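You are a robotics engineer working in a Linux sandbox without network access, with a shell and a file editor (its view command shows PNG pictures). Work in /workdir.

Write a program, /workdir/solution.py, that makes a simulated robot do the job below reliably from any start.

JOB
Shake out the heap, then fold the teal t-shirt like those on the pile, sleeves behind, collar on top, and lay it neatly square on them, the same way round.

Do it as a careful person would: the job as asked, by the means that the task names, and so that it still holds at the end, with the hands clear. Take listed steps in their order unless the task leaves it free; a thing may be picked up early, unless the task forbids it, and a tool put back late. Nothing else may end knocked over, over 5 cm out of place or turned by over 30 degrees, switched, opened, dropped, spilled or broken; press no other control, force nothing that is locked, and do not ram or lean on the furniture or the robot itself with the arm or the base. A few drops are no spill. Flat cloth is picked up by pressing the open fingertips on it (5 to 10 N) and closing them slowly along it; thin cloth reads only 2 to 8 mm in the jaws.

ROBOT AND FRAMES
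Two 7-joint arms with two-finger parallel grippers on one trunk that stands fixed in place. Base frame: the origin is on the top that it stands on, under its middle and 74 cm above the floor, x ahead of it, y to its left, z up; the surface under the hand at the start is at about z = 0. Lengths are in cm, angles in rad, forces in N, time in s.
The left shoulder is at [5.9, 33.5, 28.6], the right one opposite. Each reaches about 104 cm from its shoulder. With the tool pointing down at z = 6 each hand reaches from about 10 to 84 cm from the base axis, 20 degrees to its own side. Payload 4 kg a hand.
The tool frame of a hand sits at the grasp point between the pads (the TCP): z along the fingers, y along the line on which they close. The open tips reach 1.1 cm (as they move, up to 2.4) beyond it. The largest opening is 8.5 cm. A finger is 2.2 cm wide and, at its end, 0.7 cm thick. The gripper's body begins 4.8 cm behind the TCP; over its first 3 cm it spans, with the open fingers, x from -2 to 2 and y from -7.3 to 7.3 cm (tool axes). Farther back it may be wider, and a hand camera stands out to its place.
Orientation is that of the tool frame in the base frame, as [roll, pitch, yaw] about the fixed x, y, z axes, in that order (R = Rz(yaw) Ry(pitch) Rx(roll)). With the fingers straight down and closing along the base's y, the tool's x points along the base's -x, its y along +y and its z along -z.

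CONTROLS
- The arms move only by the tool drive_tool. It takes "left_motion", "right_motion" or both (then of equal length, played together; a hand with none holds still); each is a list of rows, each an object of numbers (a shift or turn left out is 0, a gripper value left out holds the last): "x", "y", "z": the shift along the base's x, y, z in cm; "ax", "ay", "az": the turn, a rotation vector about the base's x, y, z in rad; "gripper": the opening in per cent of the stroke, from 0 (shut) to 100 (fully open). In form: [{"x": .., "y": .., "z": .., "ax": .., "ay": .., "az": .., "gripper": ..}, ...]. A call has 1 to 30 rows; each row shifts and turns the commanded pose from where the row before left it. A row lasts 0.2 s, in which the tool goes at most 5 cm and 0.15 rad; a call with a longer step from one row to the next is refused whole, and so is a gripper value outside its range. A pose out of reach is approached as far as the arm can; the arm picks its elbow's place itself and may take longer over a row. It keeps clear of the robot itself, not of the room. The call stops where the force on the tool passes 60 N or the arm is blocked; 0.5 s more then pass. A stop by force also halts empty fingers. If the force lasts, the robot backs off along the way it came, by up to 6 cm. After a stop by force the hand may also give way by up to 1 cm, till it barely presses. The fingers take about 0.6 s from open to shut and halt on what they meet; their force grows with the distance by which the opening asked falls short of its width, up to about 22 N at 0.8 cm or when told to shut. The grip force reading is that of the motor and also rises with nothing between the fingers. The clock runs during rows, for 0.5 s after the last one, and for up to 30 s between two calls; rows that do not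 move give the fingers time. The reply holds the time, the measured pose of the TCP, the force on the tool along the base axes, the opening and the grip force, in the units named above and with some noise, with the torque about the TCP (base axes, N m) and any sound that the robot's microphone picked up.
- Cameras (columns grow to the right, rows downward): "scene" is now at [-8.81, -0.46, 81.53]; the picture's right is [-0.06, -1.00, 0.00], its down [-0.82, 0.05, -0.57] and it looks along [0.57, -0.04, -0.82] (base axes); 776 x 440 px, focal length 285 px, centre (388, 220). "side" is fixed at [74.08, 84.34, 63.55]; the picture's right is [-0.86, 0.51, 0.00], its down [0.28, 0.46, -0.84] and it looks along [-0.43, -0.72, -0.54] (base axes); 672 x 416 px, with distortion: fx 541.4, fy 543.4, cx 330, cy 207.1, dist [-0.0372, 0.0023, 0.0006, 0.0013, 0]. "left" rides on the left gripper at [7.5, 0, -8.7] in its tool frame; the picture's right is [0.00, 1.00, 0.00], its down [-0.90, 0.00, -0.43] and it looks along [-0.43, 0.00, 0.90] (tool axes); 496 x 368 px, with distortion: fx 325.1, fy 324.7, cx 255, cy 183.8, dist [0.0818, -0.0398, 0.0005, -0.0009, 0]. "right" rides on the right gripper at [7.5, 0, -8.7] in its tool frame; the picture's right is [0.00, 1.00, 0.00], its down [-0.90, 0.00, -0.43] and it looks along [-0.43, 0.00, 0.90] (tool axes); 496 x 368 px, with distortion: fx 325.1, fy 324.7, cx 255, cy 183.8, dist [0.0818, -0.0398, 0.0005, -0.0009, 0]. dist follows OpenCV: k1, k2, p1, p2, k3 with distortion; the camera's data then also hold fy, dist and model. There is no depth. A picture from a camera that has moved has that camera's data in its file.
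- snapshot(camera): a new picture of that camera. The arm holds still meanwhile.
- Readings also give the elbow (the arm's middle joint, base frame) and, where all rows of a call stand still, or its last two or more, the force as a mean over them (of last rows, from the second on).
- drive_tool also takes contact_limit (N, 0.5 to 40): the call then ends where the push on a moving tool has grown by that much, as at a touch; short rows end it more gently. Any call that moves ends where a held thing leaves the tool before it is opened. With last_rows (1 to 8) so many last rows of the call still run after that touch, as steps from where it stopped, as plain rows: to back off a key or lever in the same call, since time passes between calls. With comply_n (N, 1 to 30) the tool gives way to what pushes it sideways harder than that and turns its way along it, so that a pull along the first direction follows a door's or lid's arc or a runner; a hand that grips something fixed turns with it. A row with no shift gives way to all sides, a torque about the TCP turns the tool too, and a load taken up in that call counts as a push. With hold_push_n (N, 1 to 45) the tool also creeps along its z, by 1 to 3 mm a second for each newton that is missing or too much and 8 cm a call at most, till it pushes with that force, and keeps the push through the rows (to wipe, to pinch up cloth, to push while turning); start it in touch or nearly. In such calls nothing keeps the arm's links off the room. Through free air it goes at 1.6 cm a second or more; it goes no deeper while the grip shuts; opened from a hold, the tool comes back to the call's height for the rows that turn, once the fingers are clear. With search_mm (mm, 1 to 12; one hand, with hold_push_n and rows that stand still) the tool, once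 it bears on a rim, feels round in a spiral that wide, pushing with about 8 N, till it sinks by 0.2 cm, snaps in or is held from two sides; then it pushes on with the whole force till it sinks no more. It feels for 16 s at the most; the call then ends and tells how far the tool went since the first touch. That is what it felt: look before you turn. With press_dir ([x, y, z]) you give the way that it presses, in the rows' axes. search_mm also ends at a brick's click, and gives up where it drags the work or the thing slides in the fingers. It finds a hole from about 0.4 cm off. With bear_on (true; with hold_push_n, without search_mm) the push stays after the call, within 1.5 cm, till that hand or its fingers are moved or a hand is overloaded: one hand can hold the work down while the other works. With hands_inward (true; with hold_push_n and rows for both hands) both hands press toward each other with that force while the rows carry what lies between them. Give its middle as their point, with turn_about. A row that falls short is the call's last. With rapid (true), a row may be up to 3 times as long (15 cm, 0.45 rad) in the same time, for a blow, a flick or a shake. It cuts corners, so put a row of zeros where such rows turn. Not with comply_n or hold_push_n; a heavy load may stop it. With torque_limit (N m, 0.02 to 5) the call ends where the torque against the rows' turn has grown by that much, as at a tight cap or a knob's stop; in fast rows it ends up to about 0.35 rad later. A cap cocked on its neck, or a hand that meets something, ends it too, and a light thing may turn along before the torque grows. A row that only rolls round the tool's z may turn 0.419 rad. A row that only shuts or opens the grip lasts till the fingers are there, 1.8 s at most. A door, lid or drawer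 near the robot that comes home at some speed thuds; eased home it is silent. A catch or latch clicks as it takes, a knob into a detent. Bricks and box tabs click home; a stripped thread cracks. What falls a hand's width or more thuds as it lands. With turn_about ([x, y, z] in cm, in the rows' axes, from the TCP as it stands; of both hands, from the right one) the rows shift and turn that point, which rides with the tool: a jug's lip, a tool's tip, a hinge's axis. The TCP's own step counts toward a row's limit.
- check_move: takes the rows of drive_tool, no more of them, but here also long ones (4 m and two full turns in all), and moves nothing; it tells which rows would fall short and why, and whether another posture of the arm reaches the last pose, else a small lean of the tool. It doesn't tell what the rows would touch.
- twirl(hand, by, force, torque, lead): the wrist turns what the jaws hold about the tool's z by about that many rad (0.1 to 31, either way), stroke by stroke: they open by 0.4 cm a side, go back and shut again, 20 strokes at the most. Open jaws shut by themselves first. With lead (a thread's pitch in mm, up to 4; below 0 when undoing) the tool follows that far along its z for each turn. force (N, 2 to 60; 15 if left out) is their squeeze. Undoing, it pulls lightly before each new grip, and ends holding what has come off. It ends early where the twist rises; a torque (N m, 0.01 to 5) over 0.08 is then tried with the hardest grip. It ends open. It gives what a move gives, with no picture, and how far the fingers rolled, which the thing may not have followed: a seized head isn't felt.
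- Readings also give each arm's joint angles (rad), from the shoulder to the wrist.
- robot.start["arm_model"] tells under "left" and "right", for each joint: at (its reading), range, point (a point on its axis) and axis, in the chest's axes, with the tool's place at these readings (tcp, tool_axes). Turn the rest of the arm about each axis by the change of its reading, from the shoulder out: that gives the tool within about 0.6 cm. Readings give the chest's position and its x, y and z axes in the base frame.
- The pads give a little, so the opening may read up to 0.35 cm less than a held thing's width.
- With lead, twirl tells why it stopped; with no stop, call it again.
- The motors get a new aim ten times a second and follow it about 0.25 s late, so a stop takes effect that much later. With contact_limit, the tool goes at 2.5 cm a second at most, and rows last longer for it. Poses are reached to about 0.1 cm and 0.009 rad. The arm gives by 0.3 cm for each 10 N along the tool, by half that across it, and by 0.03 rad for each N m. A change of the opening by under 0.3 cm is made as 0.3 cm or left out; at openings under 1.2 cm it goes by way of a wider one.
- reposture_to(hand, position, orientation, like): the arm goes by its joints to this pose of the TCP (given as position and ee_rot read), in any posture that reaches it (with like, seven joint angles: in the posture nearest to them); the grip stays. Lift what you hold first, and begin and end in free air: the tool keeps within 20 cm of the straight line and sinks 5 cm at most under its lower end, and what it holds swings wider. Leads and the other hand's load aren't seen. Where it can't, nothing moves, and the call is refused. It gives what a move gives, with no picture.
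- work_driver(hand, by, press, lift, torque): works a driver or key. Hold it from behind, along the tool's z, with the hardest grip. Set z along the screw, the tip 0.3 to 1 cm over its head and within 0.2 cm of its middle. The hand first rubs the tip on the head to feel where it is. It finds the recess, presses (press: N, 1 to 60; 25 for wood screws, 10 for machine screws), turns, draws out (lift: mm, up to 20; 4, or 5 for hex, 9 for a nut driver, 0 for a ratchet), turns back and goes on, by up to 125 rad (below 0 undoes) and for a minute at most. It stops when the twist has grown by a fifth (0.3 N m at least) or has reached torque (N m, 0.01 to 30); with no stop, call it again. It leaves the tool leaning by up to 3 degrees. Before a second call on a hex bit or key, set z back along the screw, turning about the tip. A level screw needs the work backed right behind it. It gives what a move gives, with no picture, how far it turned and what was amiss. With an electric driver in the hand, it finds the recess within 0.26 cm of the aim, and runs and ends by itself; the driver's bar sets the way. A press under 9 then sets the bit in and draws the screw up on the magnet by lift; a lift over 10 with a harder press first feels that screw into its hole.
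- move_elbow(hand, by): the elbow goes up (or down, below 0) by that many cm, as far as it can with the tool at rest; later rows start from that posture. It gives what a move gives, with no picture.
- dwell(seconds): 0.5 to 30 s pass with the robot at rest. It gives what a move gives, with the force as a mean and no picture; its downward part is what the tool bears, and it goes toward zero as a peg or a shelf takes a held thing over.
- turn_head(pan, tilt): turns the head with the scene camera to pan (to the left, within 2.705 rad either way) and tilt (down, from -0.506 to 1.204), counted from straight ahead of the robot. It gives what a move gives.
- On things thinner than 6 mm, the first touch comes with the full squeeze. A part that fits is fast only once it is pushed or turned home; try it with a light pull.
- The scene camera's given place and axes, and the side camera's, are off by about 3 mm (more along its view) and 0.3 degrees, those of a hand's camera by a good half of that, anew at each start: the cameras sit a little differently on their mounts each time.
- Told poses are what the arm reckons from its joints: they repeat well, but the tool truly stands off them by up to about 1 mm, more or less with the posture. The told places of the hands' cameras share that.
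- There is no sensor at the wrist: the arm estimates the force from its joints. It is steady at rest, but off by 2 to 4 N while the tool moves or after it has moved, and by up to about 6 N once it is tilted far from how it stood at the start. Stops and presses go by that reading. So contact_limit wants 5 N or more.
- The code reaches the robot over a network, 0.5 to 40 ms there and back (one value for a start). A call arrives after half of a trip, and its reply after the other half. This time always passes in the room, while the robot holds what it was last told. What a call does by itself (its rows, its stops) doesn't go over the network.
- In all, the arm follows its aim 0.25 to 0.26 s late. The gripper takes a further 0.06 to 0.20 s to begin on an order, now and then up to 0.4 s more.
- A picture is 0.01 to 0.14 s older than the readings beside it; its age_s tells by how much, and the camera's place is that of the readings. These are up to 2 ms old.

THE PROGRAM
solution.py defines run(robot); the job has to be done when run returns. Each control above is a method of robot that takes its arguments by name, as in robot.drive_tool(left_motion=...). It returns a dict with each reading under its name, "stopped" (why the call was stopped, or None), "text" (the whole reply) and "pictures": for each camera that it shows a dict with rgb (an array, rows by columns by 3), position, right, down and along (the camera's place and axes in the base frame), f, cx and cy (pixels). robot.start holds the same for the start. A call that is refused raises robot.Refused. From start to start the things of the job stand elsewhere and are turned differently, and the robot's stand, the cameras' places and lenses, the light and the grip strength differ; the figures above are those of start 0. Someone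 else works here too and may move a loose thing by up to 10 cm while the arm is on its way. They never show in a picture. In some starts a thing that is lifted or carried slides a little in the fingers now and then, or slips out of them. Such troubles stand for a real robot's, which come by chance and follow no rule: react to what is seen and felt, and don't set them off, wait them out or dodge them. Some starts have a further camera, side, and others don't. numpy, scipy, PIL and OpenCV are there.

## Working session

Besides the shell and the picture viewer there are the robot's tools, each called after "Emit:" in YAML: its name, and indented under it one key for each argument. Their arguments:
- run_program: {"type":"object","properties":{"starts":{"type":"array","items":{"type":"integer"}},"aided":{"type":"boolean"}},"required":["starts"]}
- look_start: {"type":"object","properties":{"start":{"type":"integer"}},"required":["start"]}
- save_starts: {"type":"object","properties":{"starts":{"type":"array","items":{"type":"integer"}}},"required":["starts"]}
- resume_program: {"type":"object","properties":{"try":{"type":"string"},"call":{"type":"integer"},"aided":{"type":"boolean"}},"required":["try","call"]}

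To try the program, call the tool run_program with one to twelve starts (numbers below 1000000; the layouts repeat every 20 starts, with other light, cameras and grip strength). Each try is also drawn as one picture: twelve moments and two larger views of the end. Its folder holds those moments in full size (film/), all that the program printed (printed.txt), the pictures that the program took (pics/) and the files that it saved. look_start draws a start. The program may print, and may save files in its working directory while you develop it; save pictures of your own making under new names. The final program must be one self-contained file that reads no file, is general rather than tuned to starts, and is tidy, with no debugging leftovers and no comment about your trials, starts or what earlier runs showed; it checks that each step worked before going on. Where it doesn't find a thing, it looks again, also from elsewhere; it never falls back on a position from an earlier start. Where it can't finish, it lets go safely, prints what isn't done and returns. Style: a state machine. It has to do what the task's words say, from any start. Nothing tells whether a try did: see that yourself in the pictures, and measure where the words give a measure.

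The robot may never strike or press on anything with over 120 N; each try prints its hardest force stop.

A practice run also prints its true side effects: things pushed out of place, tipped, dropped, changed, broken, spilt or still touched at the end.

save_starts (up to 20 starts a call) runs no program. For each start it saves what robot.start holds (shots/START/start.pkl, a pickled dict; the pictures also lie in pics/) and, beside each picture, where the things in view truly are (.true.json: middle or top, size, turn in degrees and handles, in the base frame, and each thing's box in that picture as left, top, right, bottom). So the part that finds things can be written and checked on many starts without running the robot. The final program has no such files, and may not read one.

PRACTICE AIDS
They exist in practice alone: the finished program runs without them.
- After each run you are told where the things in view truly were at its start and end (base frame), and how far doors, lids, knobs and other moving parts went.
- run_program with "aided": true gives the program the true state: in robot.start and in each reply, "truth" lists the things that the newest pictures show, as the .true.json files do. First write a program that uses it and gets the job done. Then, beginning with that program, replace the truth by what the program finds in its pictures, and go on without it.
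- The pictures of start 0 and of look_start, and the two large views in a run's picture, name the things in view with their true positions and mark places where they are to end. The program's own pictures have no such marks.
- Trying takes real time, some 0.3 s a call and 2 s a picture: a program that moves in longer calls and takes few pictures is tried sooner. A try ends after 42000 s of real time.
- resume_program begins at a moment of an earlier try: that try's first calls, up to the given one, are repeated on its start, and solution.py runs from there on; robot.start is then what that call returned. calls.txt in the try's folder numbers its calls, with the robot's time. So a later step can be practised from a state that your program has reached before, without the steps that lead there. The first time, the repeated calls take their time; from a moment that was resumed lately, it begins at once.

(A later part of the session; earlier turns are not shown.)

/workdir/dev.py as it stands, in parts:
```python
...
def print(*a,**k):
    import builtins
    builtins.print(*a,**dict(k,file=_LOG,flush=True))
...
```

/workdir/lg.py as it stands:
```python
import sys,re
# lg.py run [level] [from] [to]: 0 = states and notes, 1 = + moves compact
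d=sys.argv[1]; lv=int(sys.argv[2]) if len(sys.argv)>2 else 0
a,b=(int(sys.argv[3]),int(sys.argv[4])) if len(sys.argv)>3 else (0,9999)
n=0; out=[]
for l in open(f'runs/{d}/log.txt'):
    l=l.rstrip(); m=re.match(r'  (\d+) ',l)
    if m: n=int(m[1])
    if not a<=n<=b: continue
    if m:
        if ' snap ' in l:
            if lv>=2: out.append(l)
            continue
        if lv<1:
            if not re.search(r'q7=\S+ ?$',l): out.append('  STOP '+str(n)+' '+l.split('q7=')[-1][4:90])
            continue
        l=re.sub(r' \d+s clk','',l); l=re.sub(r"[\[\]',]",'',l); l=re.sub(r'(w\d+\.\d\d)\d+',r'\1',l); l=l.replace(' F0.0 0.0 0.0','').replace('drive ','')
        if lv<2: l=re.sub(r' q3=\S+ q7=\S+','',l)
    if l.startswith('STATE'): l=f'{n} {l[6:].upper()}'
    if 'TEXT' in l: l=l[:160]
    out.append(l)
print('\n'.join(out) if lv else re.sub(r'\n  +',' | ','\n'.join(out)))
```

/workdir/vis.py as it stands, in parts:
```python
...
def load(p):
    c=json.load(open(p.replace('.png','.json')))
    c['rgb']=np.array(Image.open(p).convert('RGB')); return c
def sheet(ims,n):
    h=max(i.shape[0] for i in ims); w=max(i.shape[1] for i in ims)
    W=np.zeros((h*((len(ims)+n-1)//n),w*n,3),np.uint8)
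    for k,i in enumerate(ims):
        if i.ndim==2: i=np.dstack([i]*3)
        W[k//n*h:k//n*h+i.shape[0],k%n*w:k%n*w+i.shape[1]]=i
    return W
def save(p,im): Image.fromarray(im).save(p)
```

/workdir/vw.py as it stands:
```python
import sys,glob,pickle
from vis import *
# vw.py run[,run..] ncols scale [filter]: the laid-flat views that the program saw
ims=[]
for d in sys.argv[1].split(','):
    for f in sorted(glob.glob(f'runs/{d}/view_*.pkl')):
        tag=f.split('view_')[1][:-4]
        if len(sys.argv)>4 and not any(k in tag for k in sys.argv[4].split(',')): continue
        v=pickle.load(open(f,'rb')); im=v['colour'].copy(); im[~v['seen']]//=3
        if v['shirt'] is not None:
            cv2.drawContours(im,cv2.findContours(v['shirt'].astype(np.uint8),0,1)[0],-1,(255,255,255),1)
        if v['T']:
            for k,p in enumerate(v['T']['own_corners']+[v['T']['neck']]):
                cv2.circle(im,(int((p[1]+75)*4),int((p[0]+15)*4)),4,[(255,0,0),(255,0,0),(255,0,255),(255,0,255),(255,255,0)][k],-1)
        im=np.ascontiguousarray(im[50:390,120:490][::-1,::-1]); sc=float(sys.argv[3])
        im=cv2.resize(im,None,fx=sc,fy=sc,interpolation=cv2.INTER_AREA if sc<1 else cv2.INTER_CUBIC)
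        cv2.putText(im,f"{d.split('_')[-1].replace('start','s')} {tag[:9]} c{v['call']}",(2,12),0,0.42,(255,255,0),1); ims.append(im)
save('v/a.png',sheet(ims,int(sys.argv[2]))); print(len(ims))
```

```bash
cd /workdir && python3 - <<'E'
import re
for i in (0,1,2,3,4,5,7,8,9,10,11,12):
    prev=0; out=[]; st=''
    for l in open(f'runs/008_start{i}/log.txt'):
        if l.startswith('STATE'): st=l.split()[1][:4]
        m=re.search(r'clk (\S+)',l)
        if m:
            t=float(m[1])
            if 'hold_p' in l: out.append(f"{st}:{t-prev:.1f}s w"+'/'.join(w for w in re.findall(r' w(\S+)',l) if float(w)<2.5))
            prev=t
    print(i,' '.join(out))
E
python3 lg.py 008_start11 1 0 29 | sed "s/'//g" | cut -c1-130
```

```text
0 shak:8.7s w0.81 shak:8.7s w0.68 stre:4.5s w0.41/0.57 shak:9.5s w0.32 stre:8.6s w0.49/0.59
1 shak:9.2s w0.47 shak:4.3s w0.4 stre:4.1s w0.36/0.47
2 shak:10.1s w0.72 shak:8.8s w0.3 stre:8.7s w0.42/0.46 shak:8.5s w0.34 stre:13.2s w0.61/0.34
3 shak:9.1s w0.76 shak:8.9s w0.65 stre:4.3s w0.36/0.72 shak:9.6s w0.43 stre:9.1s w0.4/0.32 spre:8.5s w0.29/0.32
4 shak:4.5s w0.48 stre:8.7s w0.4/0.6 spre:3.7s w0.28/0.44 shak:9.7s w0.4 stre:5.7s w0.4/0.52 spre:3.9s w0.32/0.32
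5 shak:5.6s w0.47 stre:5.2s w0.4/0.53 shak:4.5s w0.37 stre:9.1s w0.31/0.4 shak:8.8s w0.37 stre:4.9s w0.53/0.4
7 shak:8.5s w0.8 shak:6.9s w0.36 stre:11.3s w0.4/0.52 spre:8.1s w0.28/0.24 shak:13.3s w0.32 stre:5.5s w0.44/0.44
8 shak:6.1s w0.39 shak:4.5s w0.36 stre:4.1s w0.39/0.39
9 shak:9.7s w0.44 stre:9.1s w0.4/0.68 shak:5.3s w0.36 stre:10.5s w0.44/0.55 shak:4.5s w0.47 stre:9.7s w0.36/0.65
10 shak:4.3s w0.59 stre:8.3s w0.47/0.66 spre:8.5s w0.31/0.23 spre:3.7s w0.35/0.31 spre:8.3s w0.31/0.23
11 shak:8.9s w0.64 stre:3.7s w0.4/0.64 spre:3.9s w0.36/0.23 fold:8.2s w0.6/0.23 fold:8.1s w0.2/0.48
12 shak:4.1s w0.72 shak:4.7s w0.43
VARIANT {side_lean: 0.8, side_opening: 32, half_lean: 0.7, shake: 2, drag: 8.0}
0 SURVEY
  1 1.3 turn_ 0 pan tilt l43.9 50.7 27.7 w8.52 F0.0 0.0 -0.1 r37.4 4.6 31.3 w8.52 F0.2 0.0 0.1
  2 5.0 13 rapid l42.0 44.0 30.4 w8.52 F-0.3 -0.2 -0.1 r42.0 -44.1 30.4 w8.52 F1.9 0.8 -0.9
  4 8.0 11 rapid l42.0 44.0 30.4 w8.52 F-0.2 -0.3 -0.1 r27.0 29.0 38.9 w8.52 F2.5 0.4 -2.2
  6 8.9 2 rapid l42.0 44.0 30.4 w8.52 F0.0 -0.5 -0.2 r41.1 23.7 39.0 w8.52 F1.4 0.3 -3.5
  pile [29.5, 40.3] collar -53.0 [23.0, 20.5] top 4.1 emblem [-2.6, 0.8]
7 INSPECT
  8 15.6 10 rapid l42.0 44.0 30.4 w8.52 F-0.5 -1.0 -0.8 r42.0 -43.9 30.4 w8.52 F1.4 -0.2 -1.0
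  shirt area 353 long 25.5
9 SHAKE
  10 19.0 12 rapid l42.0 44.0 30.4 w4.72 F-1.0 -0.9 -0.7 r28.4 7.8 4.0 w4.72 F1.4 0.0 -1.0
  11 27.9 13 hold_p press_ l42.0 44.0 30.4 w4.72 F-1.0 -0.9 -0.6 r28.5 7.9 2.8 w0.64 F1.8 -0.5 7.2
  12 34.4 16 rapid l42.0 44.0 30.4 w4.72 F-0.6 -0.9 -0.2 r61.8 24.5 60.2 w0.6 F3.5 -0.6 -4.4
  15 40.1 18 rapid l42.0 44.0 30.4 w4.72 F-0.6 -0.6 -0.2 r32.4 -27.4 11.2 w5.95 F3.2 -1.4 -1.4
15 INSPECT
  16 41.8 5 rapid l42.0 44.0 30.4 w8.52 F-0.6 -0.7 -0.2 r42.0 -44.2 30.2 w8.52 F2.1 -0.5 -1.7
  shirt area 666 long 49.9
17 STRETCH
  hang ease 4.9
  18 45.8 14 rapid l66.6 9.8 3.6 w4.28 F-1.6 1.0 0.5 r34.9 -22.6 3.4 w4.28 F2.3 0.4 -0.4
  19 49.5 11 hold_p press_ l66.7 9.8 2.7 w0.4 F-1.8 0.3 7.6 r35.0 -22.6 2.6 w0.64 F1.9 0.9 6.8
  20 52.1 8 rapid l43.9 21.5 46.1 w0.4 F0.7 -0.5 -1.3 r44.0 -21.5 46.3 w0.64 F1.4 -0.2 -2.8
  23 54.8 12 contac l43.9 25.6 46.1 w0.36 F-0.9 -3.1 -2.1 r44.0 -25.7 46.3 w0.64 F3.0 3.4 -2.2 stopped in row 11 (right hand): the
  24 56.9 7 rapid l43.9 25.1 46.1 w0.36 F-1.3 -1.3 -1.2 r43.9 -25.2 46.3 w0.64 F2.0 2.0 -0.1
  lay 0.1 [43.0, -1.0] 0.0
  27 65.5 25  l43.0 24.2 3.4 w0.36 F-1.7 -3.0 0.1 r42.9 -26.0 3.5 w0.64 F1.1 2.1 -1.5
```

View /workdir/v/a.png

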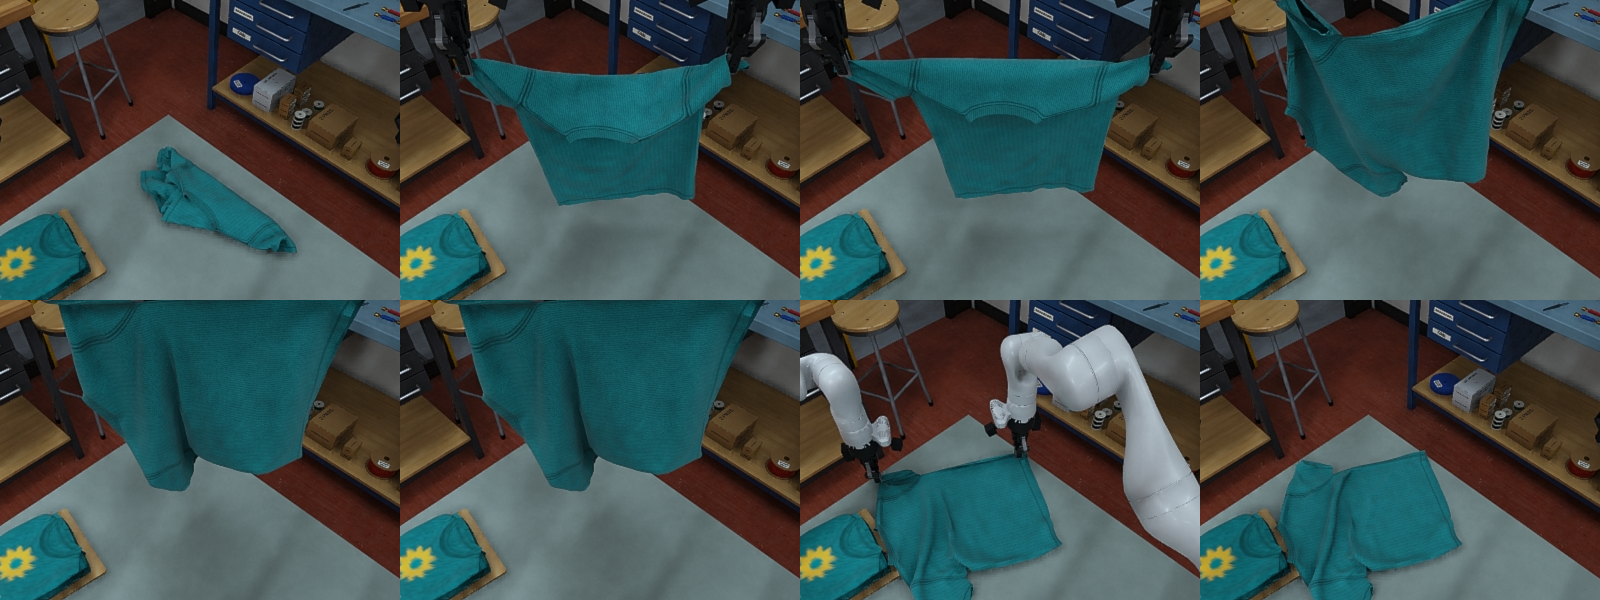

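```bash
cd /workdir
python3 lg.py 008_start10 2 74 80 | sed "s/'//g" | grep -v snap | cut -c1-190; python3 lg.py 008_start12 2 15 28 | sed "s/'//g" | grep -v snap| cut -c1-220;  python3 lg.py 008_start1 2 32 35 | sed "s/'//g" | grep -v snap| cut -c1-220; python3 lg.py 008_start11 2 61 64 | sed "s/'//g" | grep -v snap| cut -c1-190; cat kin.py | head -60; python3 -c "
import pickle
s=pickle.load(open('shots/0/start.pkl','rb'))
for j in s['arm_model']['left']['joints'] if isinstance(s['arm_model']['left'],dict) and 'joints' in s['arm_model']['left'] else [s['arm_model']['left']]: print(j)"
```

```text
  hem hand right side 1
  lay -0.9 [43.0, 7.0] 120.0
  76 158.0 29  l59.0 30.4 3.4 w0.27 F-1.0 0.0 -0.6 q3=-1.2 q7=0.5 r66.8 -4.1 3.5 w0.23 F1.6 -0.7 0.2 q3=0.4 q7=1.5
  79 160.3 5  l63.9 31.4 11.5 w3.86 F1.0 0.9 -0.8 q3=-1.3 q7=0.7 r71.6 -2.9 11.5 w3.82 F2.7 2.5 -1.6 q3=0.4 q7=1.4
79 INSPECT
  80 162.7 8 rapid l63.8 31.5 18.5 w3.86 F0.3 -0.2 -0.4 q3=-1.3 q7=0.7 r71.5 -3.0 12.6 w3.82 F2.1 0.5 -1.4 q3=0.4 q7=1.4
      TEXT [right hand out of reach, approached as far as the arm can: row 1 (row 1: joint 4 at its end (1 is at the shoulder); short by 5.9 cm and 0.0 rad)]
inspect: an arm fell short of its goal
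80 LET_GO
  15 34.1 18 rapid l42.0 43.9 30.4 w4.72 F-1.2 -0.6 -1.1 q3=2.2 q7=0.1 r12.7 -7.8 11.3 w6.0 F1.1 -2.2 -0.4 q3=-0.1 q7=-0.2
15 INSPECT
  16 36.3 8 rapid l42.0 43.9 30.4 w8.52 F-0.7 -0.3 -0.8 q3=2.2 q7=0.1 r42.0 -44.2 30.3 w8.47 F-0.3 -1.4 1.2 q3=0.8 q7=0.5
  shirt area 546 long 44.6
17 SHAKE
  18 39.5 10 rapid l54.8 12.4 3.9 w4.72 F-0.9 0.4 0.7 q3=2.4 q7=-1.3 r42.0 -44.2 30.3 w4.68 F0.0 -1.3 1.1 q3=0.8 q7=0.5
  19 44.2 13 hold_p press_ l55.0 12.4 2.5 w0.43 F-0.7 -0.5 6.5 q3=2.4 q7=-1.3 r41.9 -44.2 30.3 w4.68 F0.0 -1.3 1.2 q3=0.8 q7=0.5
  20 50.4 16 rapid l60.0 28.6 60.8 w0.43 F0.4 0.9 -1.5 q3=1.6 q7=-0.3 r42.0 -44.2 30.3 w4.68 F0.0 -0.8 1.5 q3=0.8 q7=0.5
  23 53.1 18 rapid l47.7 4.8 29.7 w0.43 F-0.6 -0.8 -0.1 q3=1.6 q7=-0.7 r42.0 -44.2 30.3 w4.68 F-0.2 -1.0 0.8 q3=0.8 q7=0.5
      TEXT [left hand out of reach, approached as far as the arm can: row 7 (row 7: joint 1 at its end (1 is at the shoulder); short by 0.8 cm and 0.017 rad)]
shake: an arm fell short of its goal
23 LET_GO
  24 54.2 1  l47.7 4.8 29.7 w0.43 F-0.7 -0.8 -0.2 q3=1.6 q7=-0.7 r42.0 -44.2 30.3 w8.47 F-0.2 -0.9 0.7 q3=0.8 q7=0.5
  27 55.3 3 rapid l47.7 4.8 29.7 w0.43 F-0.6 -0.7 -0.1 q3=1.6 q7=-0.7 r42.1 -44.0 30.4 w8.47 F-1.4 -1.3 -0.6 q3=0.8 q7=0.5
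  32 76.8 5 rapid l43.9 26.9 46.3 w0.36 F-1.1 -2.1 -0.3 q3=-0.2 q7=1.4 r44.1 -26.9 46.4 w0.47 F-0.3 0.4 -2.6 q3=-0.1 q7=1.4
  lay 0.1 [43.0, -1.0] 0.0
  35 82.3 25  l5.9 26.0 33.3 w0.36 F-2.1 -3.4 -0.2 q3=-0.1 q7=0.4 r3.0 -27.9 36.3 w0.47 F0.2 2.2 0.5 q3=-0.2 q7=1.2
      TEXT ["right hand out of reach, approached as far as the arm can: row 13 (row 13: the arm would meet the robots body; short by 4.3 cm and 0.0 rad)"]
stretch: an arm fell short of its goal
35 LET_GO
  61 140.8 18  l44.9 20.5 2.9 w0.2 F-1.2 -0.5 3.4 q3=-2.3 q7=1.7 r44.9 -12.2 2.8 w0.23 F2.2 0.9 2.4 q3=0.2 q7=1.6
  64 143.7 5  l49.6 22.0 10.9 w3.2 F0.4 -0.2 1.8 q3=-2.3 q7=1.6 r48.8 -10.9 8.6 w3.24 F2.8 0.8 0.8 q3=-0.1 q7=1.4
      TEXT [right hand out of reach, approached as far as the arm can: row 5 (row 5: joint 6 at its end (1 is at the shoulder); short by 2.4 cm and 0.0 rad)]
fold_sides: an arm fell short of its goal
64 LET_GO
import numpy as np
from scipy.spatial.transform import Rotation as Rot
def rotv(v): return Rot.from_rotvec(v).as_matrix()
def down(yaw):
    """tool pointing down, tool x (camera side) along heading yaw"""
    c,s=np.cos(yaw),np.sin(yaw)
    return np.array([[c,s,0],[s,-c,0],[0,0,-1.]])
def frame(z,x):
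    z=np.asarray(z,float); z=z/np.linalg.norm(z); x=np.asarray(x,float); x=x-z*(x@z); x/=np.linalg.norm(x)
    return np.column_stack([x,np.cross(z,x),z])
class Arm:
    def __init__(s,m,chest):
        s.at=np.array(m['at']); s.rng=np.array(m['range']); s.pt=np.array(m['point'])+chest; s.ax=np.array(m['axis'])
        s.ax/=np.linalg.norm(s.ax,axis=1)[:,None]
        s.tcp=np.array(m['tcp'])+chest; s.R=Rot.from_matrix(np.array(m['tool_axes']).T).as_matrix()
    def fk(s,q):
        R=np.eye(3); t=np.zeros(3); P=[];A=[]
        Rs=rotv(s.ax*(q-s.at)[:,None])
        for i in range(7):
            P.append(R@s.pt[i]+t); A.append(R@s.ax[i])
            t=t+R@(s.pt[i]-Rs[i]@s.pt[i]); R=R@Rs[i]
        return R@s.tcp+t,R@s.R,np.array(P),np.array(A)
    def ik(s,p,R,q,it=60,q0=None):
        q=np.array(q,float)
        for k in range(it):
            t,Rc,P,A=s.fk(q)
            e=np.r_[(p-t)/30,Rot.from_matrix(R@Rc.T).as_rotvec()]
            if np.abs(e).max()<1e-3 and (q0 is None or k>25): break
            J=np.vstack([np.cross(A,t-P).T/30,A.T])
            Ji=J.T@np.linalg.inv(J@J.T+1e-3*np.eye(6))
            d=Ji@e
            if q0 is not None and k<25: d+=(np.eye(7)-Ji@J)@(q0-q)*0.3
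            d*=min(1,0.3/(np.abs(d).max()+1e-9))
            q=np.clip(q+d,s.rng[:,0],s.rng[:,1])
        return q,np.abs(e).max()
{'at': [-0.15289, 0.47682, 0.60301, 1.39469, -0.2693, 1.35246, -2.38045], 'range': [[-3.05433, 3.05433], [-2.19911, 2.19911], [-3.05433, 3.05433], [0.03491, 2.53073], [-3.05433, 3.05433], [-2.04204, 2.04204], [-3.05433, 3.05433]], 'point': [[6.0, 33.0, -12.83], [5.92, 33.53, 0.0], [15.36, 35.63, 18.69], [25.3, 36.63, 37.22], [40.43, 50.21, 32.54], [47.92, 57.33, 30.25], [47.93, 57.33, 13.5]], 'axis': [[0.0, 0.0, -1.0], [-0.1523, 0.9883, 0.0], [0.4536, 0.0699, 0.8885], [-0.6235, 0.7372, 0.2603], [0.7064, 0.6738, -0.2165], [-0.6901, 0.7237, 0.0007], [-0.0004, 0.0005, -1.0]], 'slides': [False, False, False, False, False, False, False], 'tcp': [47.92, 57.34, -0.7], 'tool_axes': [[-1.0, -0.0005, 0.0004], [-0.0005, 1.0, 0.0005], [-0.0004, 0.0005, -1.0]]}
```

```bash
cd /workdir
python3 - <<'E'
import re,glob,json
from vis import *
ims=[]
for i in (10,4,7,3,11):
    fs=sorted(glob.glob(f'runs/008_start{i}/pics/*.png'))[4:]
    # pair pictures with snapshot calls in order
    calls=[l.split() for l in open(f'runs/008_start{i}/calls.txt')]
    snaps=[int(c[0]) for c in calls if c[-1]=='snapshot']
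    byc=dict(zip(snaps,fs))
    st=None;k=0
    for l in open(f'runs/008_start{i}/log.txt'):
        if l.startswith('STATE'): st=l.split()[1];k=0
        m=re.match(r'  (\d+) .*clk',l)
        if m and st=='spread':
            k+=1
            if k==3:
                n=int(m[1])
                for c in (n+1,n+2):
                    if c in byc:
                        im=load(byc[c])['rgb']; im=im[:300,190:590] if 'scene' in byc[c] else cv2.resize(im,None,fx=.6,fy=.6,interpolation=cv2.INTER_AREA)
                        im=im.copy(); cv2.putText(im,f'{i} c{c}',(2,14),0,0.5,(255,255,0),1); ims.append(im)
print(len(ims)); save('v/a.png',sheet(ims[:12],4))
E
```

```text
16
```

View /workdir/v/a.png

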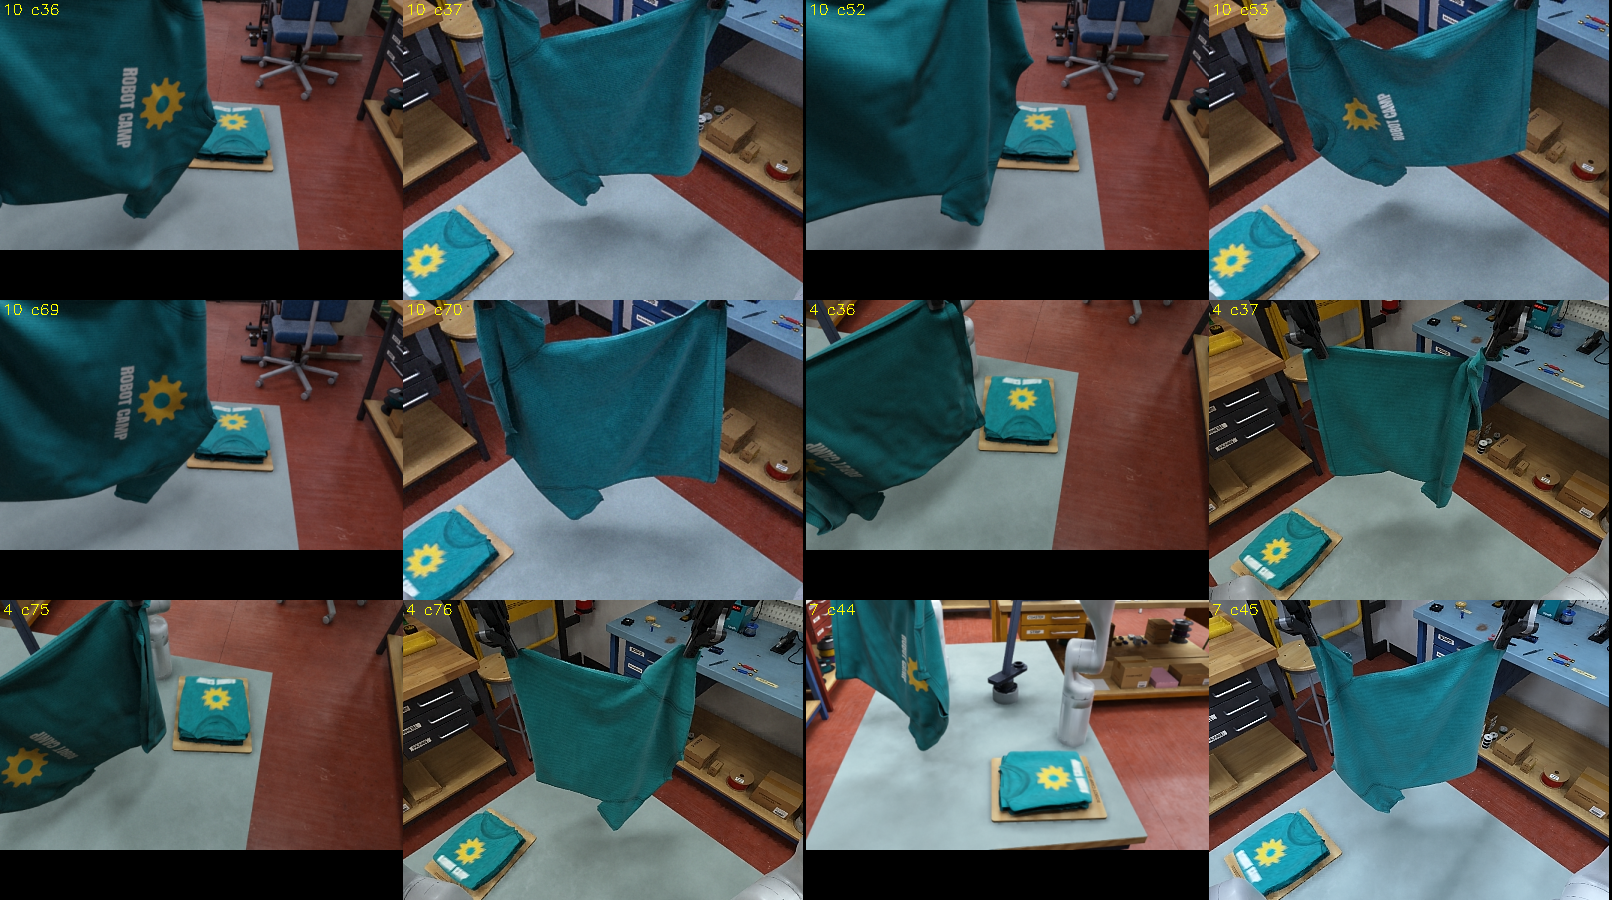

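```bash
cd /workdir && python3 - <<'E'
import re
pr=ps=0; out=[]
for l in open('runs/008_start11/log.txt'):
    if l.startswith('STATE'): out.append('\n'+l.split()[1])
    m=re.match(r'  (\d+) (\d+)s clk (\S+) \S+ (\d+) \[(.{0,6})',l)
    if m and int(m[1])<66:
        r,s=int(m[2]),float(m[3]); out.append(f"{m[4]}r:{s-ps:.1f}s/{r-pr}"); pr,ps=r,s
print(' '.join(out))
E
for i in 0 1 2 5 8 9 12; do python3 - <<E
import glob,pickle,numpy as np
for f in sorted(glob.glob('runs/008_start$i/view_*.pkl'))[:3]: pass
E
done; python3 vw.py 008_start0,008_start1,008_start2,008_start5,008_start9,008_start12 9 0.5 02,03,04,05
```

```text
survey 0r:1.3s/4 13r:3.7s/12 11r:3.0s/13 2r:0.9s/5 
inspect 10r:6.7s/28 
shake 12r:3.4s/37 13r:8.9s/644 16r:6.5s/361 18r:5.7s/154 
inspect 5r:1.7s/5 
stretch 14r:4.0s/21 11r:3.7s/125 8r:2.6s/124 12r:2.7s/206 7r:2.1s/102 25r:8.6s/358 5r:2.0s/58 
inspect 8r:2.1s/11 
spread 15r:4.8s/36 11r:3.9s/199 10r:3.8s/235 10r:2.5s/138 7r:2.5s/127 30r:6.9s/384 5r:2.7s/84 
inspect 8r:3.5s/11 
fold_sides 8r:2.6s/11 12r:4.7s/60 10r:8.2s/458 15r:3.6s/179 5r:3.2s/100 9r:2.7s/11 12r:3.4s/34 10r:8.1s/411 18r:4.1s/182 5r:2.9s/100 
let_go 4r:1.2s/3 
let_go 
let_go 
let_go 
let_go 
let_go 
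let_go 
let_go 
let_go 
let_go 
let_go 
let_go 
let_go 
let_go 
let_go 
let_go 
let_go 
let_go 
let_go 
let_go 
let_go 
let_go 
let_go 
let_go 
let_go 
let_go 
let_go 
let_go
19
```

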